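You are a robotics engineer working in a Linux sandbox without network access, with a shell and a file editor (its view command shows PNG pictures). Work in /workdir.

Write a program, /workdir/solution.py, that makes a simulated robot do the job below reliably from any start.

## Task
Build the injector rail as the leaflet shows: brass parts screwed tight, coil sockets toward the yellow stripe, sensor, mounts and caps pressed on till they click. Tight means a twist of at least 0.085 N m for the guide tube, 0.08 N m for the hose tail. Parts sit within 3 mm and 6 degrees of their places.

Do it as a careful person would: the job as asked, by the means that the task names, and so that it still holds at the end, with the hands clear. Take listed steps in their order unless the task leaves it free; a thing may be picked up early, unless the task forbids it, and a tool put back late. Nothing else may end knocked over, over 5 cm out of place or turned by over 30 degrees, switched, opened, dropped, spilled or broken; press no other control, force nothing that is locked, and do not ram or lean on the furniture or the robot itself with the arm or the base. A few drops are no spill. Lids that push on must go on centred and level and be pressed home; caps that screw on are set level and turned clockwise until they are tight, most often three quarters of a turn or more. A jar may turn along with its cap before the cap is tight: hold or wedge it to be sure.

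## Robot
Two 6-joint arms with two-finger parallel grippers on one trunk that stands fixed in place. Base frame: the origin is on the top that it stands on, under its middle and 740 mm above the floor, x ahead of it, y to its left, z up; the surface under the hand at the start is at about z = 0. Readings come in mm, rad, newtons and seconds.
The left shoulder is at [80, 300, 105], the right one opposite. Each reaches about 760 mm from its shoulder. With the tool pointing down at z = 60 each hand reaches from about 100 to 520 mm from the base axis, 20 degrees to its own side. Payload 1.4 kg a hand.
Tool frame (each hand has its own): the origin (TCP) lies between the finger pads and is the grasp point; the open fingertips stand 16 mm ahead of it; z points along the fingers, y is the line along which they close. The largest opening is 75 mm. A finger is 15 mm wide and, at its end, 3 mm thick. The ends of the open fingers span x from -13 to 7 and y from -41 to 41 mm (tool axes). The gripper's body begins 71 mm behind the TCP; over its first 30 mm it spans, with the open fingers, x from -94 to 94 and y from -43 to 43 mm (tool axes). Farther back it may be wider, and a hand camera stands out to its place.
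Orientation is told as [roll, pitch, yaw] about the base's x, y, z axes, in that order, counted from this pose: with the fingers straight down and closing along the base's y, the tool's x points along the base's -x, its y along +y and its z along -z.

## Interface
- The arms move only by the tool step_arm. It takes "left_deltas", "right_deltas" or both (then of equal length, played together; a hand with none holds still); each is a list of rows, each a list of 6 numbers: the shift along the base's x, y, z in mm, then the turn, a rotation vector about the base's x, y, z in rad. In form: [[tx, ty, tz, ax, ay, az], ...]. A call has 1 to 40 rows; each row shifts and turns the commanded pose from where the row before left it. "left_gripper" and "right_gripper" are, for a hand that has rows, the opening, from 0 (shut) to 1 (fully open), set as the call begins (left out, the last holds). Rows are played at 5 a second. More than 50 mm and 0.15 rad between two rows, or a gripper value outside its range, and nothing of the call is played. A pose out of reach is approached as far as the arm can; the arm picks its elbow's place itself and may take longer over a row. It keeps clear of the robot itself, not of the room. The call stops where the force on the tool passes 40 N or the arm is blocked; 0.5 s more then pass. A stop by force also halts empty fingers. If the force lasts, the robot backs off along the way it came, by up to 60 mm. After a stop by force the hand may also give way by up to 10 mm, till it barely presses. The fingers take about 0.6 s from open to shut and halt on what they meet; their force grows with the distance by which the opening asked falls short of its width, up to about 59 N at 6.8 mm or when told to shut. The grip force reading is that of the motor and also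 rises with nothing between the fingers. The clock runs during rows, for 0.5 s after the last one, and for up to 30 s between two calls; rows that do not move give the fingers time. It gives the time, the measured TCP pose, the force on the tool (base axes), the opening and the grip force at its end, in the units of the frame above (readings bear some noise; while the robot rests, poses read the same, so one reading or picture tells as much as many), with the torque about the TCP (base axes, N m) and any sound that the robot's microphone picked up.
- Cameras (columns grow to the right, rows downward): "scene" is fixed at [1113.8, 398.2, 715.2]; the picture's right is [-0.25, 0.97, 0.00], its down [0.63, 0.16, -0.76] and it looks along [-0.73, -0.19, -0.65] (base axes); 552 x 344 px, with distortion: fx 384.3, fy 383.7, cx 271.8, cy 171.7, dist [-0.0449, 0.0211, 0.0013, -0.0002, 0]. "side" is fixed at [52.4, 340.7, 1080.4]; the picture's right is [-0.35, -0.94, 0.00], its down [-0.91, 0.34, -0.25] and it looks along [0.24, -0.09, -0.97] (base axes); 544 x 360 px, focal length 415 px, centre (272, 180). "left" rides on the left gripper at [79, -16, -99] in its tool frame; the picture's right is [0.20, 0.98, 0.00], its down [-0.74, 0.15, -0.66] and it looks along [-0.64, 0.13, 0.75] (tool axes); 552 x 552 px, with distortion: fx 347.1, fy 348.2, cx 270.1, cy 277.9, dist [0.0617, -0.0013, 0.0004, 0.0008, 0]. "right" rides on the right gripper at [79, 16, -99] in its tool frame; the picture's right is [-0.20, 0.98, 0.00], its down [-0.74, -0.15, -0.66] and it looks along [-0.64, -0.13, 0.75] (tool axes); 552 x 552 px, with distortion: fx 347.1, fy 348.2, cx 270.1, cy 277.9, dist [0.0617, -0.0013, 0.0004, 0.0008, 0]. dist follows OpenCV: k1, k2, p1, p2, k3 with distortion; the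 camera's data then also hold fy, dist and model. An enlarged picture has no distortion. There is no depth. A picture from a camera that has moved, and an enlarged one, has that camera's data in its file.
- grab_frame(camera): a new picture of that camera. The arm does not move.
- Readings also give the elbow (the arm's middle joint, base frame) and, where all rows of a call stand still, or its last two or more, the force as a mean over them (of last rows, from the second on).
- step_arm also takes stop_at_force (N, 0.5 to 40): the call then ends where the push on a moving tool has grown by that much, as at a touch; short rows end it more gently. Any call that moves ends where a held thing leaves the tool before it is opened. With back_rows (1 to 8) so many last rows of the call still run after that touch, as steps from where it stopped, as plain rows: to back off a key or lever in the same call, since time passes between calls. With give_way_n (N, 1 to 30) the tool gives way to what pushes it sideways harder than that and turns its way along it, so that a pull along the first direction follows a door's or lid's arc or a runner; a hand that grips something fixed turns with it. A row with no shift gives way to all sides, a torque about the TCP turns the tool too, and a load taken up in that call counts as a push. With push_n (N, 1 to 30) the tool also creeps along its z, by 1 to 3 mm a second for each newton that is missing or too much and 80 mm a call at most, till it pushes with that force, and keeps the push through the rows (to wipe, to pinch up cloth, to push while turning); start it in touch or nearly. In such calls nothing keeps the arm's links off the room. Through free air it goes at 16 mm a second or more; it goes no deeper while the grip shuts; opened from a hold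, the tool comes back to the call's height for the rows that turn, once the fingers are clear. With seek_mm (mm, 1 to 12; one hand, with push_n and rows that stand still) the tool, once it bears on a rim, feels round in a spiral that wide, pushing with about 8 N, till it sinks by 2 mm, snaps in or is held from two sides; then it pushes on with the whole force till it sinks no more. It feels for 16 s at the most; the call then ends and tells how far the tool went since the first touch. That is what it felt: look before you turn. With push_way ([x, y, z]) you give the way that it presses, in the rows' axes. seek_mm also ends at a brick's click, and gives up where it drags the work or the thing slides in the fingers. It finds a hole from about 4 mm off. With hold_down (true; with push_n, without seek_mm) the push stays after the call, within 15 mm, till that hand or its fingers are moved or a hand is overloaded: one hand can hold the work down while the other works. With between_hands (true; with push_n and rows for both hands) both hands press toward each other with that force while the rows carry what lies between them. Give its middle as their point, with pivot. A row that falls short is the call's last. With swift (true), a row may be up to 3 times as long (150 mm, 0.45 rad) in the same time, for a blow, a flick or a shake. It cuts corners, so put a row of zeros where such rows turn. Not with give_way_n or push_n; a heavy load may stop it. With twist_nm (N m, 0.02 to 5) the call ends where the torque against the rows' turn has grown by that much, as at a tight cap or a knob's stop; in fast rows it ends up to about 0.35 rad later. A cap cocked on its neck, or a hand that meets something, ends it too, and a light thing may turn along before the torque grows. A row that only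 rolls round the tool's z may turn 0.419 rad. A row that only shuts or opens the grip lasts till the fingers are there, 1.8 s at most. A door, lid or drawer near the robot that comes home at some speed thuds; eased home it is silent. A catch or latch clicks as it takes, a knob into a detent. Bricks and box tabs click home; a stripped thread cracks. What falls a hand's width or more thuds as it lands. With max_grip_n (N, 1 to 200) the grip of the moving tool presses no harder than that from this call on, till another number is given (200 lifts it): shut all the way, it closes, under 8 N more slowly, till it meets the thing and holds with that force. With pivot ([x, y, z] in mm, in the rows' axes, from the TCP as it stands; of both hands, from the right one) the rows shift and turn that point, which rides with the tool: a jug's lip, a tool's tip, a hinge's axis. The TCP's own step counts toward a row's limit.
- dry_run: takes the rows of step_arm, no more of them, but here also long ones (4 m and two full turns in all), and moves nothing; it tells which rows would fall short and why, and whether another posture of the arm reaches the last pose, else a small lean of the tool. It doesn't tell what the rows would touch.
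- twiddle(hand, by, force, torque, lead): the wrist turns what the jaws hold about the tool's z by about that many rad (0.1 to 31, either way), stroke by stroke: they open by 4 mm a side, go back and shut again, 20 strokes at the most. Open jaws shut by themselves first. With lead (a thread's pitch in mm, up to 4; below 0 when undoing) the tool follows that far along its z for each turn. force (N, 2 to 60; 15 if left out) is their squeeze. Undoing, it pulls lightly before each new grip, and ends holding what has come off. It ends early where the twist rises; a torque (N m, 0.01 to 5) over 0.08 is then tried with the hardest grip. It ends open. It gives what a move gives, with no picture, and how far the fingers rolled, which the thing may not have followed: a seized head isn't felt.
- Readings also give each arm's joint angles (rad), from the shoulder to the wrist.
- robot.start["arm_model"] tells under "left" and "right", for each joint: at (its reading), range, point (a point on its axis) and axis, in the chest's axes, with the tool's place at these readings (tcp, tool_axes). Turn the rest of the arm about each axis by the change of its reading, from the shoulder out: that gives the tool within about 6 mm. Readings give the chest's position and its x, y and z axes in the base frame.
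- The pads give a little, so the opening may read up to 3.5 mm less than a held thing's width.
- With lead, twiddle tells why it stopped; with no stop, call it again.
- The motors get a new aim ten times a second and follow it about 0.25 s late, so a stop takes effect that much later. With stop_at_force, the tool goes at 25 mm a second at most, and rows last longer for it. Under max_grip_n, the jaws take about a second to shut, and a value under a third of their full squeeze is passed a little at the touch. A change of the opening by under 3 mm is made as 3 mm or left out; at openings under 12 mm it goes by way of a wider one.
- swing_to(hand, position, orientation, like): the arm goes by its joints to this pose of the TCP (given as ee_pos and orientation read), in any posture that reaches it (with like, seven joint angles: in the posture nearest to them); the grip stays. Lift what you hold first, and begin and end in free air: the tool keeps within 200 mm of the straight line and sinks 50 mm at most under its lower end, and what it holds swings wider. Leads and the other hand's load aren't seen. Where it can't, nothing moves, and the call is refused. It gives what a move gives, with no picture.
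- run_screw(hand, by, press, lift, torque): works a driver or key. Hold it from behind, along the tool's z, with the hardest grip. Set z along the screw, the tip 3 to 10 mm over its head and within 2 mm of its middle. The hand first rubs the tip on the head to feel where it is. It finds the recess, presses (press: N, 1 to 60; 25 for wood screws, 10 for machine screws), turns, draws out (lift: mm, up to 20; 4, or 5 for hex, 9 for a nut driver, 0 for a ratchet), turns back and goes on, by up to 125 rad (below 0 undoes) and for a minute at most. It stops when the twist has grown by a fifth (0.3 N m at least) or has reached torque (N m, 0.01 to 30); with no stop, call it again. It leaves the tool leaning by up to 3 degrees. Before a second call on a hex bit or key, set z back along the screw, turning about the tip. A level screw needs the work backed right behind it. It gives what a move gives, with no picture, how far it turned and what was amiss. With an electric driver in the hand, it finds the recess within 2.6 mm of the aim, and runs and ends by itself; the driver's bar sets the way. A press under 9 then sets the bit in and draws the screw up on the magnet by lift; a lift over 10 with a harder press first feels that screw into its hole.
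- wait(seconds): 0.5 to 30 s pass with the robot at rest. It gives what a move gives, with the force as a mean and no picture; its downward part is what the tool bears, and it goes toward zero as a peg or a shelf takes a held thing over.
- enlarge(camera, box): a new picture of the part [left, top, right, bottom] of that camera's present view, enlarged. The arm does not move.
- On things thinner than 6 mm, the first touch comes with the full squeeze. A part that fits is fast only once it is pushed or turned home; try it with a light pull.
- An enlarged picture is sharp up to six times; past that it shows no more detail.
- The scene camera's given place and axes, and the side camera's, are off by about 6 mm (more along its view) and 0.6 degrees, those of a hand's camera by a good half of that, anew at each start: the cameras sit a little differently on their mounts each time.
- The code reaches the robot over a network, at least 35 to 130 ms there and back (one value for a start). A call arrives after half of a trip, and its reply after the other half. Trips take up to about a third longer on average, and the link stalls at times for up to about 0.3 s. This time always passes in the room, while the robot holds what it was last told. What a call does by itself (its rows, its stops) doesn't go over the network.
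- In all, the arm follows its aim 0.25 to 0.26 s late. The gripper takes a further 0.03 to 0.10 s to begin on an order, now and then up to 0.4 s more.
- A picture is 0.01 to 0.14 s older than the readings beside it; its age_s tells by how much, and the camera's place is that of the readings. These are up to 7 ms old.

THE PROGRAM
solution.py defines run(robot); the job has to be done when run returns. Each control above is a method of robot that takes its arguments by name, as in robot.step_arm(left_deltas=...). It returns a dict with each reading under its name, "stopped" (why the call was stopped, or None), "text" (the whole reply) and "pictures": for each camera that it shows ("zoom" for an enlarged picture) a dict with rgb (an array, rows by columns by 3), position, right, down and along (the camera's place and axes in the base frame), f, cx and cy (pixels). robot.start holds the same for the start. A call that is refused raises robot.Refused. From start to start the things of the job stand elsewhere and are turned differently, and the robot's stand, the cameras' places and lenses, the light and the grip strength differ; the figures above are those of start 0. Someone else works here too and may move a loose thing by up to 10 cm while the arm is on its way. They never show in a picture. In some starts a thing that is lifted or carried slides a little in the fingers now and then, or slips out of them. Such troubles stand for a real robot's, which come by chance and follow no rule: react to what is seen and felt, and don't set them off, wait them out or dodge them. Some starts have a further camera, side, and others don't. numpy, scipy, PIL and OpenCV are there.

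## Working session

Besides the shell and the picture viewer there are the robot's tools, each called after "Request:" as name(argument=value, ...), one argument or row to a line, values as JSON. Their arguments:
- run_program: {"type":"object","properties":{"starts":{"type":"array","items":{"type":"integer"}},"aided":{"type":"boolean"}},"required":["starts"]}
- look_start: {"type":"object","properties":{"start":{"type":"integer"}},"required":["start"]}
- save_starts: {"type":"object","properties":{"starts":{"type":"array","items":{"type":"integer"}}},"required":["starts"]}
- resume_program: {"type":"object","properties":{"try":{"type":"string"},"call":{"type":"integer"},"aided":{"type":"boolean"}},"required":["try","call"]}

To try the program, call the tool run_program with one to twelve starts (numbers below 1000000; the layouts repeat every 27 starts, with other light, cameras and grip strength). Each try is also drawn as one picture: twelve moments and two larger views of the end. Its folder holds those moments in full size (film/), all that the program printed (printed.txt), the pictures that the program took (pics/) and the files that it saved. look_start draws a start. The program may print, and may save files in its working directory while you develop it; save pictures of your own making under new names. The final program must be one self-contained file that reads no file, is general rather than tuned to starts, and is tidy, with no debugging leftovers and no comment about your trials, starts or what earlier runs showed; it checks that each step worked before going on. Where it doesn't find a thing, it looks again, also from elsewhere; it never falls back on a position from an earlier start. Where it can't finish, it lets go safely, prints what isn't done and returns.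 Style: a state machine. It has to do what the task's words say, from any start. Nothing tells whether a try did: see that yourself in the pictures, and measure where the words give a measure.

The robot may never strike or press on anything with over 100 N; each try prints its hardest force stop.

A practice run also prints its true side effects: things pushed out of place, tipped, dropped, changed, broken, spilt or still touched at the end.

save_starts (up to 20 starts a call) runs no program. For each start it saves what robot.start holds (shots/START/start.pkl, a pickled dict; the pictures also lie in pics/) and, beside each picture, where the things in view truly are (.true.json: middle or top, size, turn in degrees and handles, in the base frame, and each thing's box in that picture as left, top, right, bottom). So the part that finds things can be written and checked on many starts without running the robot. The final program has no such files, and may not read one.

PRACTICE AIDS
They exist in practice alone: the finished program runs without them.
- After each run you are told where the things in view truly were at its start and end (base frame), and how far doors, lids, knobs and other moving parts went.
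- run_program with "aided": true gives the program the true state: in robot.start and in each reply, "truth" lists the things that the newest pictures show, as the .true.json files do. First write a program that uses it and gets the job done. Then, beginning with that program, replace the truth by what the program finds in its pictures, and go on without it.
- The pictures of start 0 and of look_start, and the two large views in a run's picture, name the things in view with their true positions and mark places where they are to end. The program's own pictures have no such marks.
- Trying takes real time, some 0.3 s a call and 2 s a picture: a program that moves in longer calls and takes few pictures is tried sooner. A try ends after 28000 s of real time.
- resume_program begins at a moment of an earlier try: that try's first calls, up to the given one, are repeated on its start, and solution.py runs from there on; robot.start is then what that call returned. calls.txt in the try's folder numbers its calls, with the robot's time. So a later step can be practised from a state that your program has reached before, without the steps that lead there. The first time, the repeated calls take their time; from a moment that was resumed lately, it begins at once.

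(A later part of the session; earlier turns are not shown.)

```bash
cd /workdir; cat src/j_job.py
```

```text
# ------------------------------------------------------------------- the job

MOST_EFFORT = 60
THREAD = 8 * math.pi
TIGHT_TWIST = 0.1
PROOF_TURN = 30 * DEG
LEANS = np.array([0, 10, 20, 28, 36]) * DEG


def widest_sweep(yaws):
    """The first yaw and the span of the longest unbroken run in some yaws that go clockwise in steps of 5 degrees."""
    runs = itertools.groupby(enumerate(yaws), lambda pair: round(pair[1] / 5 / DEG + pair[0]) % 72)
    run = max((list(run) for _, run in runs), key=len)
    return run[0][1], (len(run) - 1) * 5 * DEG


class Job:
    """The state machine. Each state is a method that returns the next state."""

    def __init__(self, robot):
        self.robot, self.calibration = robot, Calibration(robot.start)
        self.arms = [Arm(robot, hand, self.calibration) for hand in HANDS]
        self.bench = Bench(self.calibration, self.arms)
        self.eyes = Eyes(self.bench)
        self.slot = self.part = self.planner = self.move = self.held = self.aimed = self.taken_at = self.hover = None
        self.offset, self.slant, self.reviews = np.eye(4), pose(DOWN), 0

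    def run(self):
        state = self.start
        while state:
            try:
                state = state()
            except Exception as trouble:
                print("Trouble:", trouble)
                state = {self.put_back: self.back_off, self.back_off: self.get_bearings, self.finish: None}.get(
                    state, self.put_back)

    # Helpers

    def use(self, arm):
        for other in self.arms:
            if other is not arm and not other.parked:
                self.eyes.travel(other, park_posture(other.hand))
                other.parked = True
        self.arm = arm or self.arm
        return arm

    def spend(self, effort):
        """Counts the work on the present slot, so that it can't go on for ever."""
        self.slot.effort += effort
        if self.slot.effort > MOST_EFFORT:
            raise Trouble("too many attempts at the " + self.slot.kind.name)

    def wake(self, arm):
        """Gets an arm ready that has not worked yet, and takes in what it sees."""
        arm.awake, bench, first = True, self.bench, not self.calibration.x.any()
        views = self.eyes.survey(self.use(arm))
        if first and not find_rail(views, self.calibration):
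            arm.follow([arm.q, park_posture(arm.hand)])
            arm.parked = True
            return
        if first:
            bench.find_leaflet(views)
        else:
            for view in sorted(views, key=lambda view: -rail_marks_shown(view, self.calibration)):
                sight_rail(view, self.calibration)
        views += self.eyes.calibrate(arm)
        if first or bench.leaflet is None:
            bench.find_leaflet(views)
        if first or arm.calibrated:
            bench.update([bench.prepare(view) for view in views])

    def inspect(self, point):
        """Looks at a place from near by, with the arm that suits best. Gives whether that could be done."""
        for arm in sorted(self.arms, key=lambda arm: norm(arm.shoulder - point) - 200 * (arm is self.arm)):
            if arm.calibrated and self.eyes.go_to_see(self.use(arm), point, self.slot.viewpoints):
                self.bench.update([self.eyes.look(arm)[0]])
                return True
        return False

    def has_lead(self):
        return any(part.kind is self.slot.kind and part.score > 0.42 and part.setbacks < 2 for part in self.bench.parts)

    def carry(self, T):
        self.eyes.travel(self.arm, self.arm.solve(T, 0), load=load_balls(self.part.kind, self.held))
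        self.must_hold()

    def must_hold(self):
        if abs(self.arm.width + 1 - grip_width(self.part.kind, self.move.grasp.held)) > 4:
            raise Trouble("the %s is not held as it should be" % self.part.kind.name)

    def measure_hold(self, view=None):
        """Looks at how the part sits in the fingers. Gives how far that is from the plan, in mm and degrees."""
        held = self.eyes.held_part(self.arm, self.part.kind, self.held, view)
        self.held = self.held if held is None else held
        return norm((self.held - self.move.held)[:3, 3]), angle(self.held[:3, 2], self.move.held[:3, 2]) / DEG

    def tool_for(self, height=0.0):
        """The tool's pose that brings the held part to some height over its target."""
        spin = 0 if self.part.kind is COIL else heading(inv(self.held) @ self.move.held)
        return inv(self.offset) @ shift(z=height) @ self.move.target @ inv(self.held @ pose(rz(spin)))

    def foot(self):
        return (self.offset @ self.arm.pose @ self.held)[:3, 3]

    def sink(self):
        """Lowers the held part with a light push for as long as it goes down. Gives the height of its foot."""
        height = self.foot()[2]
        for count in range(7):
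            self.arm.push(3, rows=7)
            self.must_hold()
            before, height = height, self.foot()[2]
            if height < self.slot.rest or count and before - height < 0.6:
                break
        return height

    def over(self, yaw, z):
        """The pose of a tool that stands over the slot at some height, and then leans about its fingers."""
        return pose(rz(yaw), (*self.slot.pose[:2, 3], z)) @ self.slant

    def postures_over(self, arm, z, width):
        """The yaws at which a tool can stand over the slot, as {yaw: posture}, clockwise in order."""
        space = Space(arm, self.bench.blocks(arm, [self.slot]), width)
        postures = {yaw: arm.solve(self.over(yaw, z), 0.1) for yaw in np.arange(0, 360, 5) * DEG}
        free = [(yaw, q) for yaw, q in postures.items() if q is not None and space.room(q) > 0.5
                and arm.solve(self.over(yaw, z + 30), 0.02) is not None]
        return dict(sorted(free, key=lambda pair: -pair[1][5]))

    def free_yaws(self, z, width, merit=bool):
        """Chooses the arm for the part in the slot, and the least lean whose yaws merit a 1. Gives the postures."""
        options, reach = [], shift(z=-PAD if width else -16)
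        arms = sorted((arm for arm in self.arms if arm.calibrated), key=lambda arm: arm is not self.arm)
        for lean, arm in itertools.product(LEANS, arms):
            self.slant = reach @ pose(ry(-lean) @ DOWN) @ reach
            postures = self.postures_over(arm, z, width)
            if postures:
                options.append((-merit(list(postures)), arm, self.slant, postures))
                if options[-1][0] <= -1:
                    break
        if not options:
            raise Trouble("no room over the " + self.slot.kind.name)
        _, arm, self.slant, postures = cheapest(options)
        self.use(arm)
        return postures

    def come_down(self, yaw, z, width):
        arm, T = self.arm, self.over(yaw, z)
        self.eyes.travel(arm, arm.solve(shift(z=30) @ T, 0), width)
        arm.settle(shift(z=30) @ T, 2.0, tries=2)
        arm.slide(T, 8)
        arm.settle(T, 1.0, tries=3)

    def arc(self, first, last, z):
        yaws = np.linspace(first, last, math.ceil(abs(last - first) / 0.135) + 2)[1:]
        return [self.arm.aim_at(self.over(yaw, z)) for yaw in yaws]

    def stroke(self, first, sweep, z, width, pushing=False, **options):
        """Grips the part in the slot, turns it clockwise, lets go and turns back. Gives the turn and any stop."""
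        arm = self.arm
        arm.settle(self.over(first, z), 1.0, tries=3)
        arm.grip(0)
        if arm.width < 2 * self.slot.kind.radius - 5:
            raise Trouble("the fingers missed the " + self.slot.kind.name)
        aims = self.arc(first, first - sweep, z)
        stopped = arm.push(2, aims, **options) if pushing else arm.play(aims, **options)
        turned = sweep / 2 + wrap(first - sweep / 2 - heading(arm.pose[:3, :3] @ DOWN))
        arm.grip(width)
        arm.play(self.arc(first - turned, first, z))
        return turned, stopped

    # States

    def start(self):
        for arm in self.arms:
            arm.follow([arm.q, np.array([arm.q[0], -0.1, 1.45, 1.45, 0, 0])], 0)
        self.arms[1].follow([self.arms[1].q, park_posture("right")])
        self.arms[1].parked = True
        return self.get_bearings

    def get_bearings(self):
        if any(arm.calibrated for arm in self.arms):
            return self.choose_slot
        asleep = [arm for arm in self.arms if not arm.awake]
        if not asleep:
            print("The rail was not found.")
            return self.finish
        self.wake(asleep[0])
        return self.get_bearings

    def choose_slot(self):
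        for self.slot in self.bench.slots:
            slot = self.slot
            if not slot.done and slot.effort <= MOST_EFFORT and (slot.needs is None or slot.needs.done):
                return self.check if slot.filled else self.find
        return self.review if self.reviews < 1 else self.finish

    def find(self):
        parts = [part for part in self.bench.parts if part.kind is self.slot.kind and part.setbacks < 4]
        if not parts:
            return self.search
        self.spend(0.3)
        part = max(parts, key=lambda part: 3 * min(part.score, 0.5) - part.setbacks - norm(part.centre) / 2000)
        part.setbacks += 1
        if not self.inspect(part.centre):
            part.setbacks += 2
            return self.find
        part = next((other for other in self.bench.parts if other.kind is part.kind and overlap(other, part)), part)
        self.part = self.eyes.loose_part(self.arm, part)
        if self.part is None:
            self.bench.dismissed.append(part)
            return self.find
        return self.find if part.kind is COIL and self.part.clarity < CLEAR and part.setbacks < 2 else self.plan

    def search(self):
        self.spend(5)
        bench, kind = self.bench, self.slot.kind
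        bench.parts = [part for part in bench.parts if part.kind.paint != kind.paint]
        bench.fallen.add(kind)
        self.slot.searches += 1
        if self.slot.searches % 2 == 0:
            return self.comb
        if self.slot.searches > 1:
            bench.dismissed = bench.dismissed[1::2]
        for arm in sorted(self.arms, key=lambda arm: arm is not self.arm):
            if not arm.awake:
                self.wake(arm)
            elif arm.calibrated:
                bench.update([bench.prepare(view) for view in self.eyes.survey(self.use(arm))])
            if self.has_lead():
                return self.find
        for x, y in RINGS if kind.radius < 11 else ():
            bench.enter(Part(kind, next(iter(kind.stances)), shift(x, y, 4), 0.42))
        return self.find

    def comb(self):
        spots = self.slot.unseen or self.bench.lookouts()
        while spots and not self.has_lead():
            spots.sort(key=lambda spot: -norm(spot - self.arm.pose[:3, 3]))
            self.inspect(spots.pop())
        self.slot.unseen = spots
        return self.find

    def plan(self):
        self.spend(0.5)
        ready = [arm for arm in self.arms if arm.calibrated]
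        groups = [ready] + [self.arms] * any(not arm.awake for arm in self.arms)
        for daring, group in itertools.product((False, True), groups):
            self.planner = Planner(self.bench, group, self.part, self.slot, daring)
            self.move = self.planner.next_move()
            if self.move:
                return self.approach
        self.part.setbacks += 1
        raise Trouble("no way to take the " + self.part.kind.name)

    def approach(self):
        arm, grasp, part = self.move.arm, self.move.grasp, self.part
        if not arm.awake:
            self.wake(arm)
            part.setbacks = 0
            return self.find
        self.aimed, out = part.place @ grasp.tool, shift(*PICK_HOVER * part.place[:3, :3] @ grasp.way)
        for T, there in ((self.aimed, self.aimed), (self.aimed, out @ self.aimed), (self.move.goal, self.move.goal)):
            if guard_room(arm.solve(there, 0), arm.hand) < 60 and not arm.is_allowed(arm.solve(there, 0)):
                self.bench.barred_poses.append(T)
                return self.plan
        self.eyes.travel(self.use(arm), arm.solve(out @ self.aimed, 0), self.move.opening)
        self.part = self.eyes.loose_part(arm, part)
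        if self.part is None:
            self.bench.failed_poses.append(self.aimed)
            return self.find if self.inspect(part.centre) else self.search
        place = self.part.place if directed(part.kind, part.stance) else pose(part.place[:3, :3], self.part.place[:3, 3])
        if (self.part.stance != part.stance or abs(heading(inv(part.place) @ place)) > 20 * DEG
                or not self.planner.still_suits(self.move, place)):
            return self.plan
        self.aimed = self.taken_at = place @ grasp.tool
        self.hover = out @ self.taken_at
        return self.pick

    def pick(self):
        arm, T = self.arm, self.taken_at
        near = T @ small(0.75 * gap(T, self.hover))
        arm.slide(near)
        arm.settle(near, 2.0, tries=2)
        arm.slide(T, 8)
        if arm.settle(T, 1.0, tries=3) > 3 and arm.settle(T, 1.5, tries=4) > 6:
            raise Trouble("the hand didn't get to the " + self.part.kind.name)
        self.held, self.offset = centred(self.part.kind, inv(arm.pose) @ self.part.pose), np.eye(4)
        arm.grip(0)
        self.bench.forget(self.part)
        self.must_hold()
        arm.slide(self.hover, 10)
        self.must_hold()
        self.measure_hold()
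        return self.aim

    def aim(self):
        move = self.planner.amend(self.move, self.held)
        if move is None:
            raise Trouble("the %s sits badly in the fingers" % self.part.kind.name)
        self.move, self.aimed = move, move.goal
        return self.align if move.into else self.set_down

    def set_down(self):
        arm, move, self.offset = self.arm, self.move, np.eye(4)
        self.carry(self.tool_for(PICK_HOVER))
        mm, degrees = self.measure_hold()
        if mm > 2.5 or degrees > 3:
            self.spend(1)
            return self.aim
        arm.slide(self.tool_for(6), 10)
        arm.slide(self.tool_for(), 3)
        arm.settle(self.tool_for(), 1.0, tries=2)
        arm.grip(release_width(self.part.kind, move))
        self.bench.enter(move.result)
        self.part, self.held, self.aimed = move.result, None, None
        arm.rise(PICK_HOVER)
        return self.plan if move.grasp.way is UP else self.find

    def align(self):
        arm, slot, kind = self.arm, self.slot, self.slot.kind
        entry = slot.entry - slot.pose[2, 3]
        self.carry(self.tool_for(entry + 2 * SEAT_HOVER + 4))
        arm.slide(self.tool_for(entry + SEAT_HOVER), 6)
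        for _ in range(4):
            self.must_hold()
            view, rail = self.eyes.look(arm, [(kind.model, arm.pose @ self.held)])
            self.offset = self.offset if rail is None else inv(rail.pose) @ inv(view.camera)
            mm, degrees = self.measure_hold(None if kind is COIL else view)
            if mm > 5 or degrees > 6:
                self.spend(1)
                arm.rise(15)
                return self.aim
            miss = norm(self.foot()[:2] - slot.pose[:2, 3])
            arm.slide(self.tool_for(entry + SEAT_HOVER - 3), 4)
            arm.settle(self.tool_for(entry + SEAT_HOVER - 3), 0.5, self.held[:3, 3], 5)
            if miss < 2.5:
                break
        self.must_hold()
        return self.insert

    def insert(self):
        arm, slot = self.arm, self.slot
        arm.snapped = False
        if self.sink() > slot.rest + 1.3:
            arm.push(6, rows=3, seek_mm=4)
            if self.sink() > slot.rest + 1.3 + slot.misses + 2 * (slot.fastening == "screw") and not arm.snapped:
                arm.rise(slot.entry + SEAT_HOVER - self.foot()[2])
                slot.misses += 1
                self.spend(4)
                return self.align
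        slot.filled, slot.fast, slot.seen = True, arm.snapped, shift(z=slot.rest - slot.pose[2, 3]) @ slot.pose
        return self.let_go

    def let_go(self):
        arm = self.arm
        arm.slide(arm.pose, 5)
        arm.grip(grip_width(self.slot.kind, self.held) + LET_GO)
        self.held = self.aimed = None
        arm.rise(45)
        return self.check

    def check(self):
        slot = self.slot
        self.spend(1)
        seen = self.eyes.seated_part(self.arm, slot) if norm(self.arm.pose[:3, 3] - slot.pose[:3, 3]) < 120 else None
        for _ in range(2):
            if seen is None and self.inspect(slot.pose[:3, 3] + 10 * UP):
                seen = self.eyes.seated_part(self.arm, slot)
        if seen is None:
            slot.filled = False
            self.bench.fallen.add(slot.kind)
            raise Trouble("the %s is not in its place" % slot.kind.name)
        slot.seen, d = seen, gap(slot.pose, seen)
        if slot.fastening == "screw" and not (slot.fast and d[2] < 2):
            return self.screw
        if slot.fastening == "press" and not (slot.fast and d[2] < 3):
            return self.press
        if slot.kind is COIL and abs(d[5]) > 2.5 * DEG:
            return self.turn_coil
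        slot.done = True
        return self.choose_slot

    def screw(self):
        slot, kind = self.slot, self.slot.kind
        self.spend(5)
        width, z = 2 * kind.radius + 11, slot.pose[2, 3] + kind.grips[-1] + PAD + 3
        first, sweep = widest_sweep(list(self.free_yaws(z, width, lambda yaws: widest_sweep(yaws)[1] / 1.2)))
        left = THREAD + 0.3
        self.come_down(first, z, width)
        for count in range(math.ceil(THREAD / max(sweep, 1.0)) + 6):
            turned, stopped = self.stroke(first, min(sweep, left), z, width, count == 0, twist_nm=TIGHT_TWIST)
            left -= turned
            if stopped or left < 0.2:
                before = self.eyes.seated_part(self.arm, slot)
                self.stroke(first, PROOF_TURN, z, width)
                after = self.eyes.seated_part(self.arm, slot)
                slot.fast = (before is not None and after is not None
                             and abs(wrap(6 * (heading(after) - heading(before)))) < 6 * 12 * DEG)
                if slot.fast:
                    break
                left = max(left - PROOF_TURN, 1.6)
        self.arm.rise(40)
        return self.check

    def press(self):
        arm, slot = self.arm, self.slot
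        self.spend(5)
        z = slot.seen[2, 3] + slot.kind.length + 16 + 4
        postures = self.free_yaws(z, 0)
        self.come_down(min(postures, key=lambda yaw: abs(postures[yaw][5]) + abs(postures[yaw][5] - arm.q[5])), z, 0)
        arm.snapped = False
        for force in (5, 11, 17, 23, 29):
            if arm.push(force, rows=4) or arm.snapped:
                break
        slot.fast = arm.snapped or force == 29
        arm.rise(35)
        return self.check

    def turn_coil(self):
        slot = self.slot
        self.spend(3)
        width, z = 2 * COIL.radius + LET_GO, slot.seen[2, 3] + COIL.grips[-1] + PAD
        error = wrap(heading(slot.seen) - heading(slot.pose))
        postures = self.free_yaws(z, width, lambda yaws: np.abs(np.cos(np.array(yaws) - error)).max() + 0.1)
        yaw = min(postures, key=lambda yaw: abs(math.sin(yaw - error)) + 0.01 * abs(postures[yaw][5]))
        self.come_down(yaw, z, width)
        self.arm.grip(0)
        error += wrap(yaw - heading(self.arm.pose[:3, :3] @ DOWN))
        self.arm.play(self.arc(yaw, yaw - error, z))
        self.arm.grip(width)
        self.arm.rise(45)
        return self.check

    def put_back(self):
        arm = self.arm
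        if self.slot is not None:
            self.slot.effort += 2
        if self.aimed is not None:
            self.bench.failed_poses.append(self.aimed)
        if self.held is not None:
            self.bench.fallen.add(self.part.kind)
            if arm.width > 4:
                if norm((arm.pose - self.taken_at)[:3, 3]) > PICK_HOVER + 15:
                    arm.rise(20)
                    self.eyes.travel(arm, arm.solve(self.hover, 0), load=load_balls(self.part.kind, self.held))
                arm.slide(self.taken_at, 6)
        return self.back_off

    def back_off(self):
        arm = self.arm
        if self.held is not None:
            self.bench.enter(self.part)
        self.held = self.aimed = None
        if arm.reading[arm.hand + "_gripper_force"] > 5 and arm.width > 4:
            arm.grip(min(arm.width + 12, FULL_WIDTH))
        if self.hover is not None and norm((arm.pose - self.taken_at)[:3, 3]) < PICK_HOVER - 10:
            arm.slide(self.hover, 10)
        elif arm.pose[2, 3] < 130:
            arm.rise(35)
        return self.get_bearings

    def review(self):
        self.reviews += 1
        for slot in self.bench.slots:
            if slot.done and slot.kind is COIL:
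                slot.done, slot.effort = False, MOST_EFFORT / 2
        return self.choose_slot

    def finish(self):
        for slot in self.bench.slots:
            if not slot.done:
                print("Not done: the %s at %+d mm along the rail" % (slot.kind.name, slot.pose[1, 3]))
        self.use(None)


def run(robot):
    Job(robot).run()
```

```bash
cd /workdir; cat dev/hooks.py dev/D.py dev/L.py dev/lg.sh dev/sh.py dev/short.py dev/rp.py; ls runs | tail -50; nproc; free -g; df -h . | tail -1
```

```text
# ---- development hooks
import time as _time, traceback as _tb, pickle as _pk, os as _os
np.set_printoptions(precision=1,suppress=True,linewidth=200)
_LOG=open('log.txt','w');_T=[0.0];_J=[];_N=[0]
def _log(*a): print('%6.1f'%_T[0],*a,file=_LOG,flush=True)
_print=print
def print(*a,**k):
    if 'file' in k: return _print(*a,**k)
    if isinstance(a[-1],Exception) and not isinstance(a[-1],Trouble): _log('PRINT BUG',_tb.format_exc()[-900:])
    _log('PRINT',*a,'w%.1f'%_J[0].arm.width if _J else '')
def _shot(view,fit,text,size=276):
    im=np.clip(view.rgb,0,255).astype('u1');k=1
    P=[]
    if fit is not None and hasattr(fit,'outline'):
        U=view.pixels(apply(fit.pose,fit.outline.points));lo,hi=U.min(0),U.max(0);c=(lo+hi)/2;h=max(60,(hi-lo).max()*.75);h=min(h,276);c=np.clip(c,h,552-h)
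        k=size/2/h;im=cv2.warpAffine(im,np.float32([[k,0,-(c[0]-h)*k],[0,k,-(c[1]-h)*k]]),(size,size),flags=cv2.INTER_LINEAR)
        for u,e,st in zip((U-c+h)*k,fit.miss,fit.strength): cv2.circle(im,tuple(np.int32(u+.5)),1,(0,255,0) if abs(e)<max(1,view.f/500) and st>.3 else (255,0,0) if st>.3 else (255,0,255),-1)
    else: im=cv2.resize(im,(size,size),interpolation=cv2.INTER_AREA)
    t='%d %s'%(_T[0],text);cv2.putText(im,t,(3,13),0,.42,(0,0,0),3);cv2.putText(im,t,(3,13),0,.42,(255,255,0),1)
    _os.makedirs('shots',exist_ok=True);cv2.imwrite('shot_%03d_%d_%s.jpg'%(_N[0],_T[0],text.split()[0]),im[...,::-1]);_N[0]+=1
_FITS=[];_fi=Fit.__init__
def _fit(self,view,model,*a,**k):
    _fi(self,view,model,*a,**k);self.view=view;self.model=model;_FITS.append(self);del _FITS[:-40]
Fit.__init__=_fit
def _wrap(cls,name,after):
    f=getattr(cls,name)
    def g(self,*a,**k):
        _FITS.clear();r=f(self,*a,**k);after(self,r,*a,**k);return r
    setattr(cls,name,g)
def _best(): return max(_FITS,key=lambda f:f.support)
def _ang(T): return 'p%s ax%s'%(T[:3,3],T[:3,2]*57.3)
def _lp(self,r,arm,part,*a):
    f=min(_FITS,key=lambda f:abs(f.support-r.score)) if r else _best();_dump('loose',self.bench,[f.view],(KINDS.index(part.kind),part.stance,part.place))
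    _shot(f.view,f,'loose %.2f'%f.support);_log('  loose',part.kind.name,part.stance,part.centre,'sup %.2f'%f.support,r and (r.stance+' d%s z%.1f dyaw %.0f'%((r.centre-part.centre),r.place[2,3],wrap(heading(r.place)-heading(part.place))/DEG)))
_wrap(Eyes,'loose_part',_lp)
def _hp(self,r,arm,kind,held,view=None,*a,**k):
    f=_best();_shot(f.view,f,'held %.2f'%f.support);_log('  held',['%.2f'%x.support for x in _FITS],'w%.1f'%arm.width,'was',_ang(held),'now',None if r is None else _ang(r))
_wrap(Eyes,'held_part',_hp)
def _sp(self,r,arm,slot,*a,**k):
    f=max([f for f in _FITS if f.model is slot.kind.model],key=lambda f:f.support);_shot(f.view,f,'seated %.2f'%f.support)
    D=None if r is None else inv(slot.pose)@r
    _dump('seated',self.bench,list({id(x.view):x.view for x in _FITS}.values()),(self.bench.slots.index(slot),r))
    _log('  seated',slot.kind.name,'NONE' if r is None else _ang(D)+' yaw %.1f'%(heading(D)/DEG),'sup %.2f len %d'%(f.support,f.length),*_truth(arm.robot.job))
_wrap(Eyes,'seated_part',_sp)
def _lk(self,r,*a,**k):
    f=_FITS[-1] if _FITS else None
    _log('  look','no rail' if f is None else '%s sup %.2f len %d sur %.1f'%('ok' if r[1] else 'REJ',f.support,f.length,f.surprise))
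_wrap(Eyes,'look',_lk)
_vi=View.__init__
def _view(self,picture,hand,q,width,table):
    _vi(self,picture,hand,q,width,table);self.raw=(picture,hand,q,width,table)
View.__init__=_view
def _dump(tag,bench,views,extra=None):
    V=[({**v.raw[0],'rgb':cv2.imencode('.jpg',v.raw[0]['rgb'],[1,96,cv2.IMWRITE_JPEG_SAMPLING_FACTOR,cv2.IMWRITE_JPEG_SAMPLING_FACTOR_444])[1]},*v.raw[1:]) for v in views]
    _pk.dump(dict(views=V,x=bench.calibration.x,P=bench.calibration.P,stated=bench.calibration.stated,leaflet=bench.leaflet,slots=[(s.filled,s.seen) for s in bench.slots],parts=[(KINDS.index(p.kind),p.stance,p.place,p.score,p.seen_from) for p in bench.parts],extra=extra,truth=bench.arms[0].robot.last.get('truth')),open('d_%04d_%s.pkl'%(_T[0],tag),'wb'))
def _up(self,r,views):
    _dump('update%d'%len(views),self,views)
    if len(views)>1: _log('  parts',*['%s/%s(%d,%d)%d'%(p.kind.name[:3],p.stance[0],*p.centre[:2],p.score*100) for p in self.parts])
    else: _shot(views[0],None,'inspect')
_wrap(Bench,'update',_up)
def _nm(self,r):
    _log('  plan',self.kind.name,self.part.stance,self.part.centre,'score %.2f'%self.part.score,r and '%s%s cost %.1f tilt %.0f%s open %d -> %s'%(r.arm.hand,' daring'*self.daring,r.cost,r.tilt/DEG,' ODD'*(r.grasp.way is not UP),r.opening,'slot' if r.into else (r.result.stance,r.result.centre)))
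_wrap(Planner,'next_move',_nm)
def _am(self,r,move,held): _log('  amend',r and 'cost %.1f tilt %.0f -> %s'%(r.cost,r.tilt/DEG,'slot' if r.into else (r.result.stance,r.result.centre)))
_wrap(Planner,'amend',_am)
def _st(self,r,*a,**k): _log('  settle %.1f'%r)
_wrap(Arm,'settle',_st)
def _stk(self,r,*a,**k): _log('  stroke %.2f of %.2f'%(r[0],a[1]),r[1],self.arm.pose[:3,3]-self.over(a[0],a[2])[:3,3])
_wrap(Job,'stroke',_stk)
_sl=Arm.slide
def _slide(self,T,*a,**k):
    _sl(self,T,*a,**k);d=self.pose[:3,3]-T[:3,3]
    if norm(d)>4: _log('  slide off',d)
Arm.slide=_slide
class _Robot:
    def __init__(self,robot): self._r=robot;self.last={};self.start=robot.start;self.Refused=robot.Refused;self.n=0;self.job=None
    def __getattr__(self,name):
        f=getattr(self._r,name)
        def g(**k):
            r=f(**k);self.n+=1;self.last=r if 'truth' in r else getattr(self,'last',{});_T[0]=r.get('t',_T[0]);j=self.job
            special={a:b for a,b in k.items() if a in('push_n','seek_mm','stop_at_force','twist_nm','by','torque','force','give_way_n')}
            if name!='dry_run' and (special or r.get('stopped') or 'heard' in r['text'] or 'out of reach' in r['text']):
                h=j.arm.hand;extra=[l for l in r['text'].split('\n') if not l.startswith(('t:','left_','right_','chest','left joints allow','right joints allow','truth'))]
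                _log('  #%d'%self.n,name,special,'F',np.array(r[h+'_contact_force']),'M',np.array(r[h+'_torque'])*100,'w',r[h+'_gripper_width'],'tcp',np.array(r[h+'_ee_pos']),'|',' '.join(extra)[:200])
            return r
        return g
def _truth(job,near=None,r=14):
    L=job.arm.robot.last.get('truth') or [];out=[]
    near=job.slot.pose[:3,3] if near is None else near
    for t in L:
        c=apply(job.calibration.stand(),t['centre'])
        if norm((c-near)[:2])<r: out.append('%s z%s yaw%s tilt%s'%(t['name'],t.get('foot_top_z'),t.get('yaw'),t.get('tilt')))
    return out
_run=run
def run(robot):
    robot=_Robot(robot);job=robot.job=Job(robot);_setup(job);_J.append(job)
    for name,f in list(vars(Job).items()):
        if name in _STATES:
            def g(self,f=f,name=name):
                _log(name.upper(),'#%d'%robot.n,self.slot and '%s %d'%(self.slot.kind.name,self.slot.pose[1,3]) if name in('find','check') else '')
                r=f(self)
                if name in('align','insert') and self.held is not None: _log('  foot',self.foot()-self.slot.pose[:3,3],'ax',(self.offset@self.arm.pose@self.held)[:2,2]*57.3)
                return r
            setattr(Job,name,g)
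    try: job.run()
    except Exception: _log(_tb.format_exc());_print('CRASH',_tb.format_exc()[-300:])
    _print('t %d'%_T[0],''.join('.#'[s.done] for s in job.bench.slots),'effort %d'%sum(s.effort for s in job.bench.slots),'cpu %d'%_time.process_time())
_STATES={'start','approach','find','plan','pick','set_down','align','insert','screw','let_go','check','put_back','back_off','comb','press','search','review','finish','turn_coil'}
def _setup(job): pass
exec(open('/workdir/dev/L.py').read())
class R: pass
def load_dump(f):
    d=pickle.load(open(f,'rb'));r=R();r.start=start_of(0);cal=Calibration(r.start);cal.stated=d['stated'];cal.x,cal.P=d['x'],d['P']
    arms=[Arm(r,h,cal) for h in HANDS];B=Bench(cal,arms);B.leaflet=d['leaflet']
    for s,(f_,seen) in zip(B.slots,d['slots']): s.filled,s.seen=f_,seen
    B.parts=[Part(KINDS[p[0]],*p[1:]) for p in d['parts']];V=[]
    for pic,hand,q,w,tab in d['views']:
        v=View({**pic,'rgb':cv2.imdecode(pic['rgb'],1)},hand,q,w,tab);v.hide_hand(cal.mount(hand),4);V.append(B.prepare(v))
    return B,V,d
def crop(v,p,half=45,size=180):
    pl=apply(inv(v.camera),p);c=v.pixels(pl);h=half*v.f/pl[2];k=size/2/h
    im=cv2.warpAffine(np.clip(v.rgb,0,255).astype('u1'),np.float32([[k,0,-(c[0]-h)*k],[0,k,-(c[1]-h)*k]]),(size,size),flags=cv2.INTER_CUBIC)
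    return im,lambda P:(v.pixels(apply(inv(v.camera),P))-c+h)*k
def drawpart(v,im,to,part,col=(0,255,0)):
    o=Outline(v,part.kind.model,inv(v.camera)@part.pose)
    for u in to(apply(part.pose,o.points)): cv2.circle(im,tuple(np.int32(u+.5)),0,col,-1)
import glob,pickle,time,sys,json
for _f in sorted(glob.glob('/workdir/src/[a-x]_*.py')): exec(compile(open(_f).read(),_f,'exec'))
np.set_printoptions(precision=2,suppress=True,linewidth=170)
def start_of(s): return pickle.load(open(f'/workdir/shots/{s}/start.pkl','rb'))
def load_survey(s,run=None):
    L=pickle.load(open(glob.glob(f'/workdir/runs/{run or "*"}_start{s}/log.pkl')[0],'rb'))
    if len(L[0])==3: L=[('left',l[0],None,l[2]) for l in L]
    cal=Calibration(start_of(s));tc={h:table_colour([l[3] for l in L if l[0]==h]) for h in set(l[0] for l in L)};V=[]
    for h,r,_,p in L:
        v=View(p,h,inverse(read_pose(r,h),h),r[h+'_gripper_width'],tc[h]);v.hide_hand(cal.mount(h),6);v.r=r;V.append(v)
    return V,cal
def drawfit(v,fit,k=1,im=None):
    if im is None: im=cv2.resize(np.clip(v.rgb*(.6+.4*v.valid[...,None]),0,255),None,fx=k,fy=k,interpolation=cv2.INTER_CUBIC).clip(0,255).astype('u1')
    if fit is not None and hasattr(fit,'outline'):
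        for u,e,st in zip(v.pixels(apply(fit.pose,fit.outline.points)),fit.miss,fit.strength):
            cv2.circle(im,tuple(np.int32((u+.5)*k)),1 if k>1 else 0,(0,255,0) if abs(e)<1 and st>.3 else (255,0,0) if st>.3 else (255,0,255),-1)
    return im
def sheet(ims,n,path='/tmp/a.png'):
    h=max(i.shape[0] for i in ims);w=max(i.shape[1] for i in ims)
    ims=[cv2.copyMakeBorder(i,0,h-i.shape[0],0,w-i.shape[1],0) for i in ims]
    while len(ims)%n: ims.append(ims[0]*0)
    cv2.imwrite(path,np.vstack([np.hstack(ims[i:i+n]) for i in range(0,len(ims),n)])[...,::-1])
def label(im,t):
    im=np.ascontiguousarray(im);cv2.putText(im,t,(3,13),0,.42,(0,0,0),3);cv2.putText(im,t,(3,13),0,.42,(255,255,0),1);return im
#!/bin/bash
# lg.sh RUN S T0 T1 [filter-out regex]
awk -v a=$3 -v b=$4 '$1+0>=a && $1+0<=b' runs/$1_start$2/log.txt | grep -Ev "${5:-settle|look ok|slide off}" | tr -s ' ' | cut -c1-${W:-190}
"""sh.py RUN_startS:T0-T1[:tag] ... -> /tmp/a.png contact sheet of the shots"""
import sys,glob,cv2,numpy as np
ims=[]
for a in sys.argv[1:]:
    p=a.split(':');run,s=p[0].split('_');t0,t1=map(int,p[1].split('-'))
    for f in sorted(glob.glob(f'/workdir/runs/{run}_start{s}/shot_*.jpg')):
        _,n,t,tag=f.split('/')[-1][:-4].split('_')
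        if t0<=int(t)<=t1 and (len(p)<3 or tag in p[2]): im=cv2.imread(f);cv2.putText(im,s,(240,268),0,.5,(0,255,255),1);ims.append(im)
n=min(5,len(ims))
while len(ims)%n: ims.append(ims[0]*0)
cv2.imwrite('/tmp/a.png',np.vstack([np.hstack(ims[i:i+n]) for i in range(0,len(ims),n)]));print(len(ims))

# ---- short aided practice: only the first steps
_T0=_time.time()
def _cal(self,r,arm,*a): _log('CALIB',arm.hand,len(r),arm.calibrated)
_wrap(Eyes,'calibrate',_cal)
def _setup(job):
    if 'truth' not in job.robot.start: return
    B=job.bench;lk=Eyes.look;n=[0]
    def look(self,arm,*a):
        n[0]+=1
        return (self.bench.prepare(self.view(arm,arm.picture())),None) if n[0]<=9 else lk(self,arm,*a)
    Eyes.look=look
    for name in('find','plan','check','search','comb'):
        def g(self,f=getattr(Job,name)): return self.finish if _time.time()-_T0>540 or _T[0]>290 else f(self)
        setattr(Job,name,g)
    if any(t['name']=='injector coil' and np.allclose(t['centre'][:2],c,atol=3) for t in job.robot.start['truth'] for c in[(208,466),(374,592)]): B.slots[:]=[B.slots[8]]
exec(open('/workdir/dev/L.py').read())
def replay(run,s,n=17):
    st=start_of(s);cal=Calibration(st);F=sorted(glob.glob(f'runs/{run}_start{s}/pics/*_left.png'),key=lambda f:int(f.split('/')[-1].split('_')[0]))[1:n+1];P=[]
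    for f in F:
        p=json.load(open(f[:-3]+'json'));p['rgb']=cv2.imread(f)[...,::-1].copy()
        u,_,v=np.linalg.svd(np.array([p['right'],p['down'],p['along']]).T);P.append((p,inverse(pose(u@v,p['position'])@inv(cal.stated['left']),'left')))
    tc=table_colour([p for p,_ in P[:8]]);V=[View(p,'left',q,0,tc) for p,q in P]
    for v in V: v.hide_hand(cal.mount('left'),6)
    return V,cal
if __name__=='__main__':
    V,cal=replay('023',38);ims=[];fi=Fit.__init__
    def f(self,view,model,T,S,reach,others=(),first=None):
        fi(self,view,model,T,S,reach,others,first);t='%d sup %.2f len %d sur %.1f'%(V.index(view),self.support,self.length,self.surprise);print(t)
        im=np.clip(view.rgb,0,255).astype('u1').copy()
        for u in view.pixels(apply(self.pose,Outline(view,model,self.pose).points)): cv2.circle(im,tuple(np.int32(u+.5)),1,(255,0,0),-1)
        ims.append(label(cv2.resize(im[:400],(345,250),interpolation=cv2.INTER_AREA),t))
    Fit.__init__=f
    print(find_rail(V[:8],cal))
    for v in V[8:]: v.camera=cal.camera(v);print(' marks',rail_marks_shown(v,cal),end=' ');sight_rail(v,cal)
    sheet(ims[:16],4)
021_start17
021_start18
021_start19
021_start20
021_start21
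021_start22
021_start23
021_start24
021_start25
021_start26
022_start0
022_start1
022_start15
022_start16
022_start18
022_start19
022_start22
022_start23
022_start24
022_start26
022_start6
022_start8
023_start29
023_start32
023_start33
023_start34
023_start35
023_start36
023_start37
023_start38
023_start39
023_start46
023_start47
023_start48
025_start30
025_start38
025_start40
025_start41
025_start42
025_start43
025_start44
025_start45
025_start49
025_start65
026_start38
026_start41
026_start42
026_start45
026_start49
026_start65
2
               total        used        free      shared  buff/cache   available
Mem:               3           0           3           0           0           3
Swap:              0           0           0
/dev/vda        252G  7.4G   74G  10% /
```

```bash
cd /workdir; cat dev/mock.py dev/mkbench.py dev/plan1.py dev/missed.py dev/ed.py; ls /tmp/a.png; ls shots
```

```text
"""Kinematic smoke test of the job logic: perfect arms, vision replaced by the map."""
import sys;_args=sys.argv[1:];sys.argv=sys.argv[:1]
exec(open('/workdir/dev/plan1.py').read().split("if __name__")[0])
import traceback
class Mock:
    class Refused(Exception): pass
    def __init__(s,start): s.start=start;s.T={h:read_pose(start,h) for h in HANDS};s.w={h:75. for h in HANDS};s.t=0;s.n=0;s.job=None
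    def reading(s,text='',stopped=None):
        r={'text':text,'stopped':stopped,'t':s.t}
        for h in HANDS:
            M=s.T[h][:3,:3]@DOWN
            r.update({h+'_ee_pos':s.T[h][:3,3].copy(),h+'_orientation':[math.atan2(M[2,1],M[2,2]),-math.asin(M[2,0]),math.atan2(M[1,0],M[0,0])],h+'_gripper_width':s.w[h],h+'_contact_force':np.zeros(3),h+'_gripper_force':20})
        return r
    def dry_run(s,**k): return {'text':''}
    def step_arm(s,**k):
        s.n+=1;j=s.job;text=''
        for h in HANDS:
            rows=k.get(h+'_deltas')
            if rows is None: continue
            assert 1<=len(rows)<=40
            if h+'_gripper' in k:
                s.w[h]=75*k[h+'_gripper']
                if s.w[h]==0 and j.slot and s.state in('pick','screw','turn_coil'): s.w[h]=(grip_width(j.part.kind,j.held) if s.state=='pick' else 2*j.slot.kind.radius)-1
            for r in rows:
                assert norm(r[:3])<=50 and norm(r[3:])<=.15
                s.T[h]=pose(turn(r[3:])@s.T[h][:3,:3],s.T[h][:3,3]+r[:3]);s.t+=.2
                if joint_room(inverse(s.T[h],h))<-.02: print('   beyond limits',s.state,inverse(s.T[h],h))
            if 'push_n' in k and s.state=='insert': s.T[h][:3,3]+=np.array(k['push_way'])*(j.foot()[2]-j.slot.rest)
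            if 'push_n' in k and s.state=='press': text='heard: snap'
        s.t+=.6
        return s.reading(text)
_det=Space.detour
def _d(self,a,b,*x):
    r=_det(self,a,b,*x);print('   detour',self.hand,a,b,r and len(r),'%.0f %.0f'%(self.room(a),self.room(b)));return r
Space.detour=_d
def mock(s,verbose=False):
    B,_=bench_of(s);r=Mock(start_of(0));j=r.job=Job(r)
    j.calibration.x,j.calibration.P=B.calibration.x,B.calibration.P;j.bench.leaflet=B.leaflet
    need={k:sum(x.kind is k for x in B.slots) for k in KINDS}
    true=[p for k in KINDS for p in sorted([p for p in B.parts if p.kind is k],key=lambda p:-p.score)[:need[k]]];j.bench.parts=list(true)
    for a in j.arms: a.table=np.ones(3)*128
    E=j.eyes;E.look=lambda arm,o=():(None,None);E.loose_part=lambda arm,p:(p if p.score!=0.42 else j.bench.forget(p));E.held_part=lambda arm,k,h,v=None:h
    E.seated_part=lambda arm,slot:slot.pose@pose(rz(.1*(slot.kind is COIL and slot.effort<4)))
    forgot=[];f0=j.bench.forget
    def forget(p): f0(p);forgot[:]=[p]
    j.bench.forget=forget
    j.bench.update=lambda v:None;j.bench.prepare=lambda v:v
    def survey(arm):
        j.eyes.travel(arm,survey_posture(arm.hand,0.),0);return []
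    E.survey=survey
    def calibrate(arm): arm.calibrated=True;return []
    E.calibrate=calibrate
    def start():
        for arm in j.arms: arm.follow([arm.q,np.array([arm.q[0],-0.1,1.45,1.45,0,0])],0)
        j.arms[1].follow([j.arms[1].q,park_posture('right')]);j.arms[1].parked=True;j.arms[0].calibrated=j.arms[0].awake=True;return j.choose_slot
    state=start;t0=time.time();hist=[]
    while state:
        r.state=state.__name__;hist.append(r.state)
        if verbose: print(r.state,j.slot and j.slot.kind.name)
        try: state=state()
        except Trouble as e: print('  ',s,r.state,j.slot and j.slot.kind.name,'Trouble:',e,j.part and (j.part.stance,j.part.centre));state=j.put_back
    print(s,''.join('.#'[x.done] for x in j.bench.slots),'robot %ds calls %d picks %d cpu %ds'%(r.t,r.n,hist.count('pick'),time.time()-t0),'right' if j.arms[1].calibrated else '',flush=True)
_fy=Job.free_yaws
def _f(self,z,w,*a):
    r=_fy(self,z,w,*a);lean=math.acos(-self.slant[2,2])/DEG
    if lean>1: print("   lean",self.slot.kind.name,self.slot.pose[1,3],self.arm.hand,round(lean),len(r),"sweep %.1f"%widest_sweep(list(r))[1])
    return r
Job.free_yaws=_f
for s in _args: mock(int(s))
exec(open('/workdir/dev/D.py').read())
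import os
F='/workdir/dev/benches.pkl';out=pickle.load(open(F,'rb')) if os.path.exists(F) else {}
for f in sorted(sum([glob.glob('runs/%s_start*/d_00*_update1[0-9].pkl'%r) for r in sys.argv[1:]],[])):
    s=int(f.split('/')[1][9:]);B,V,d=load_dump(f);B.find_leaflet(V);B.parts=[];B.update([B.prepare(v) for v in V])
    out[s]=dict(x=d['x'],P=d['P'],leaflet=B.leaflet,parts=[(KINDS.index(p.kind),p.stance,p.place,p.score,p.seen_from) for p in B.parts])
    print(s,"".join(str(sum(p.kind is k and p.score>.42 for p in B.parts)) for k in KINDS),len(B.parts),end='; ',flush=True)
pickle.dump(out,open(F,'wb'))
exec(open('/workdir/dev/L.py').read())
class R: pass
def bench_of(s):
    r=R();r.start=start_of(0);cal=Calibration(r.start);arms=[Arm(r,h,cal) for h in HANDS];B=Bench(cal,arms)
    for a in arms:
        T=forward(np.array([.5*SIDE[a.hand],-.6,1.9,1.45,0,0]),a.hand);M=T[:3,:3]@DOWN
        a.reading={a.hand+'_ee_pos':T[:3,3],a.hand+'_orientation':[math.atan2(M[2,1],M[2,2]),-math.asin(M[2,0]),math.atan2(M[1,0],M[0,0])]}
    D=pickle.load(open('/workdir/dev/benches.pkl','rb'))
    if s in D:
        d=D[s];cal.x,cal.P,B.leaflet=d['x'],d['P'],d['leaflet'];B.parts=[Part(KINDS[p[0]],*p[1:]) for p in d['parts']];return B,arms
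    cal.x,cal.P,B.leaflet,parts=pickle.load(open(f'/workdir/dev/maps/{s}.pkl','rb'));B.parts=[Part(KINDS[k],st,p,sc) for k,st,p,sc in parts]
    return B,arms
if __name__=='__main__':
  for s in map(int,sys.argv[1:]):
    B,arms=bench_of(s);out=[];t00=time.time();n=[sum(p.kind is k for p in B.parts) for k in KINDS]
    need={k:sum(x.kind is k for x in B.slots) for k in KINDS}
    B.parts=[p for k in KINDS for p in sorted([p for p in B.parts if p.kind is k],key=lambda p:-p.score)[:need[k]]]
    for slot in B.slots:
        C=[p for p in B.parts if p.kind is slot.kind]
        if not C: out.append('none');slot.filled=True;continue
        part=C[0];t0=time.time();tx=''
        for _ in range(5):
            m=Planner(B,arms[:1],part,slot,False).next_move() or Planner(B,arms,part,slot,False).next_move() or Planner(B,arms[:1],part,slot,True).next_move() or Planner(B,arms,part,slot,True).next_move()
            B.forget(part)
            if not m: tx+='FAIL(r%d)'%min(norm((part.centre-a.shoulder)[:2]) for a in arms);break
            tx+=m.arm.hand[0]+('%d'%m.cost)+'*'*(m.grasp.way is not UP)
            if m.into: break
            part=m.result;B.parts.append(part);tx+=part.stance[0].upper()
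        slot.filled=True;out.append(slot.kind.name[:2]+':'+tx+('[%ds]'%(time.time()-t0) if time.time()-t0>6 else ''))
    import re
    print(s,'%ds'%(time.time()-t00),*[o for o in out if 'FAIL' in o or '*' in o or 'none' in o or '[' in o or ':r' in o or max(map(int,re.findall(r'\d+',o)))>=30],flush=True)
import sys;sys.argv=sys.argv[:1]
exec(open('/workdir/dev/plan1.py').read().split("if __name__")[0])
LY=pickle.load(open('dev/layouts.pkl','rb'))
for s in sorted(pickle.load(open('/workdir/dev/benches.pkl','rb'))):
    B,_=bench_of(s);out=[]
    for t in LY[s%27]:
        c=apply(B.calibration.stand(),t['centre']);k=[k for k in KINDS if k.name.split()[-1]==t['name'].split()[-1]]
        if not k: continue
        m=[p for p in B.parts if norm((p.centre-c)[:2])<28]
        if not any(p.kind is k[0] and p.score>.42 for p in m): out.append('%s(%d,%d)%s'%(k[0].name,c[0],c[1],[(p.kind.name,round(float(p.score),2)) for p in m]))
    if out: print(s,len(LY[s%27]),*out)
def _p(f): return f if '/' in f else '/workdir/src/'+f
def sub(f,a,b):
    s=open(_p(f)).read(); assert s.count(a)==1,(f,s.count(a),a); open(_p(f),'w').write(s.replace(a,b))
def span(f,a,b,new):
    s=open(_p(f)).read();i=s.index(a);j=len(s) if b is None else s.index(b,i);open(_p(f),'w').write(s[:i]+new+s[j:])
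/tmp/a.png
0
1
10
11
12
13
14
15
16
17
18
19
2
20
21
22
23
24
25
26
27
28
3
38
4
5
6
7
8
9
```

```bash
cd /workdir; ls runs | sed 's/_start/ /' | awk '{a[$1]=a[$1]" "$2} END {for(k in a) print k, a[k]}' | sort; ls runs/023_start29 runs/023_start29/film | head -40; for d in runs/023_*; do echo $d; cat $d/printed.txt; tail -1 $d/calls.txt | cut -c1-100; done
```

```text
003  2
004  0
005  0 1 5 6
006  0 2 4
007  0 1 10 11 2 3 4 5 6 7 8 9
008  6
009  0 6
010  6
011  0 11 8
012  10 11 9
013  0 10 11
014  0 10 11
015  10 11 7 9
016  10 11 7 9
017  12 13 14 15 16 17 18 19 20 21 22 23
018  4
019  0 1 10 11 12 13 14 5 6 7 8 9
020  7
021  15 16 17 18 19 20 21 22 23 24 25 26
022  0 1 15 16 18 19 22 23 24 26 6 8
023  29 32 33 34 35 36 37 38 39 46 47 48
025  30 38 40 41 42 43 44 45 49 65
026  38 41 42 45 49 65
runs/023_start29:
calls.txt
film
film.png
pics
printed.txt
solution.py

runs/023_start29/film:
00_0s.png
01_52s.png
02_107s.png
03_153s.png
04_255s.png
05_409s.png
06_642s.png
07_840s.png
08_1043s.png
09_1218s.png
10_1497s.png
11_1799s.png
runs/023_start29
Trouble: the arm was stopped: stopped in row 1 (left hand): the held thing left the tool; the commanded pose is now the measured one
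1110 1799.0 s step_arm
runs/023_start32
1062 1777.5 s step_arm
runs/023_start33
Trouble: the arm was stopped: stopped in row 7 (left hand): the held thing left the tool; the commanded pose is now the measured one
Trouble: no clear way for the arm
1218 2076.0 s step_arm
runs/023_start34
Trouble: the sensor is not held as it should be
Trouble: the arm was stopped: stopped in row 4 (left hand): the held thing left the tool; the commanded pose is now the measured one
1194 1939.2 s step_arm
runs/023_start35
1053 1770.5 s step_arm
runs/023_start36
1040 1737.9 s step_arm
runs/023_start37
1031 1692.1 s step_arm
runs/023_start38
Trouble: no way to take the plunger
Trouble: no way to take the plunger
Trouble: no way to take the plunger
Trouble: no way to take the plunger
Trouble: no way to take the plunger
Trouble: no way to take the plunger
Trouble: no way to take the plunger
Trouble: no way to take the plunger
Trouble: no way to take the plunger
Trouble: no way to take the plunger
Trouble: no way to take the plunger
Trouble: no way to take the plunger
Trouble: no way to take the plunger
Trouble: no way to take the plunger
Trouble: no way to take the plunger
Trouble: no way to take the plunger
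Trouble: no way to take the plunger
Trouble: no way to take the plunger
Trouble: too many attempts at the plunger
Trouble: no way to take the plunger
Trouble: no way to take the plunger
Trouble: no way to take the plunger
Trouble: no way to take the plunger
Trouble: no way to take the plunger
Trouble: no way to take the plunger
Trouble: no way to take the plunger
Trouble: no way to take the plunger
Trouble: no way to take the plunger
Trouble: no way to take the plunger
Trouble: no way to take the plunger
Trouble: no way to take the plunger
Trouble: no way to take the plunger
Trouble: no way to take the plunger
Trouble: no way to take the plunger
Trouble: too many attempts at the plunger
Trouble: no way to take the plunger
Trouble: no way to take the plunger
Trouble: no way to take the plunger
Trouble: no way to take the plunger
Trouble: no way to take the plunger
Trouble: no way to take the plunger
Trouble: no way to take the plunger
Trouble: no way to take the plunger
Trouble: no way to take the plunger
Trouble: no way to take the plunger
Trouble: no way to take the plunger
Trouble: no way to take the plunger
Trouble: no way to take the plunger
Trouble: no way to take the plunger
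Trouble: no way to take the plunger
Trouble: no way to take the plunger
Trouble: no way to take the plunger
Trouble: too many attempts at the plunger
Trouble: no way to take the plunger
Trouble: no way to take the plunger
Trouble: no way to take the plunger
Trouble: no way to take the plunger
Trouble: no way to take the plunger
Trouble: no way to take the plunger
Trouble: no way to take the plunger
Trouble: no way to take the plunger
Trouble: no way to take the plunger
Trouble: no way to take the plunger
Trouble: no way to take the plunger
Trouble: no way to take the plunger
Trouble: no way to take the plunger
Trouble: no way to take the plunger
Trouble: no way to take the plunger
Trouble: no way to take the plunger
Trouble: no way to take the plunger
Trouble: too many attempts at the plunger
Trouble: no way to take the mount
Trouble: no way to take the mount
Trouble: no way to take the mount
Trouble: no way to take the mount
Trouble: no way to take the mount
Trouble: no way to take the mount
Trouble: no way to take the mount
Trouble: no way to take the mount
Trouble: no way to take the mount
Trouble: no way to take the mount
Trouble: no way to take the mount
Trouble: no way to take the mount
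Trouble: too many attempts at the mount
Trouble: no way to take the hose tail
Trouble: no way to take the hose tail
Trouble: no way to take the hose tail
Trouble: no way to take the hose tail
Trouble: no way to take the hose tail
Trouble: no way to take the hose tail
Trouble: no way to take the hose tail
Trouble: no way to take the hose tail
Trouble: no way to take the hose tail
Trouble: too many attempts at the hose tail
Not done: the plunger at -63 mm along the rail
Not done: the plunger at -21 mm along the rail
Not done: the plunger at +21 mm along the rail
Not done: the plunger at +63 mm along the rail
Not done: the guide tube at -63 mm along the rail
Not done: the guide tube at -21 mm along the rail
Not done: the guide tube at +21 mm along the rail
Not done: the guide tube at +63 mm along the rail
Not done: the mount at +104 mm along the rail
Not done: the hose tail at +104 mm along the rail
Not done: the coil at -63 mm along the rail
Not done: the coil at -21 mm along the rail
Not done: the coil at +21 mm along the rail
Not done: the coil at +63 mm along the rail
Not done: the cap at -63 mm along the rail
Not done: the cap at -21 mm along the rail
Not done: the cap at +21 mm along the rail
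Not done: the cap at +63 mm along the rail
881 3664.3 s step_arm
runs/023_start39
Trouble: the mount is not held as it should be
1040 1750.0 s step_arm
runs/023_start46
1128 1882.3 s step_arm
runs/023_start47
Trouble: no clear way for the arm
1012 1753.2 s step_arm
runs/023_start48
1097 1785.6 s step_arm
```

Request:
look_start(
  start=3,
)

```text
t: 0.0
left_ee_pos: [388.3, 220.7, 122.7]
left_orientation: [0.0, 0.023, 0.002]
left_contact_force: [0.0, 0.0, -0.3]
left_torque: [0.0, -0.01, -0.01]
left_gripper_width: 74.9
left_gripper_force: 0.1
left_joint angles: [0.208, 0.449, 0.0, 1.288, 1.428, 1.567, 0.209]
left_elbow: [191.2, 272.0, 343.1]
right_ee_pos: [397.1, -296.5, 120.4]
right_orientation: [0.003, 0.025, -0.002]
right_contact_force: [0.7, 0.3, 0.9]
right_torque: [-0.01, 0.02, 0.0]
right_gripper_width: 74.9
right_gripper_force: 0.1
right_joint angles: [0.007, 0.452, 0.0, 1.292, 1.422, 1.567, 0.009]
right_elbow: [194.9, -299.2, 343.2]
chest position: [-0.0, -0.1, 105.0]
chest axes: [[1.0, 0.0, 0.0], [0.0, 1.0, 0.0], [0.0, 0.0, 1.0]]
pictures: runs/027_start3/pics/000_scene.png, runs/027_start3/pics/000_right.png, runs/027_start3/pics/000_left.png, runs/027_start3/pics/000_side.png
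```

Request:
look_start(
  start=4,
)

```text
t: 0.0
left_ee_pos: [188.7, 628.3, 108.4]
left_orientation: [0.014, -0.005, 0.005]
left_contact_force: [-0.4, -0.3, -0.8]
left_torque: [0.02, -0.02, 0.04]
left_gripper_width: 74.9
left_gripper_force: 0.1
left_joint angles: [-1.086, 0.37, 0.0, 1.45, 1.306, 1.573, -1.08]
left_elbow: [114.1, 402.1, 351.0]
right_ee_pos: [397.1, -296.6, 117.8]
right_orientation: [0.005, 0.039, 0.0]
right_contact_force: [0.4, 0.0, 0.1]
right_torque: [0.02, -0.04, 0.01]
right_gripper_width: 74.9
right_gripper_force: 0.1
right_joint angles: [0.007, 0.464, 0.0, 1.286, 1.428, 1.566, 0.007]
right_elbow: [198.1, -299.0, 341.2]
chest position: [0.0, -0.0, 105.1]
chest axes: [[1.0, 0.0, 0.0], [0.0, 1.0, 0.0], [0.0, 0.0, 1.0]]
pictures: runs/028_start4/pics/000_scene.png, runs/028_start4/pics/000_right.png, runs/028_start4/pics/000_left.png, runs/028_start4/pics/000_side.png
```

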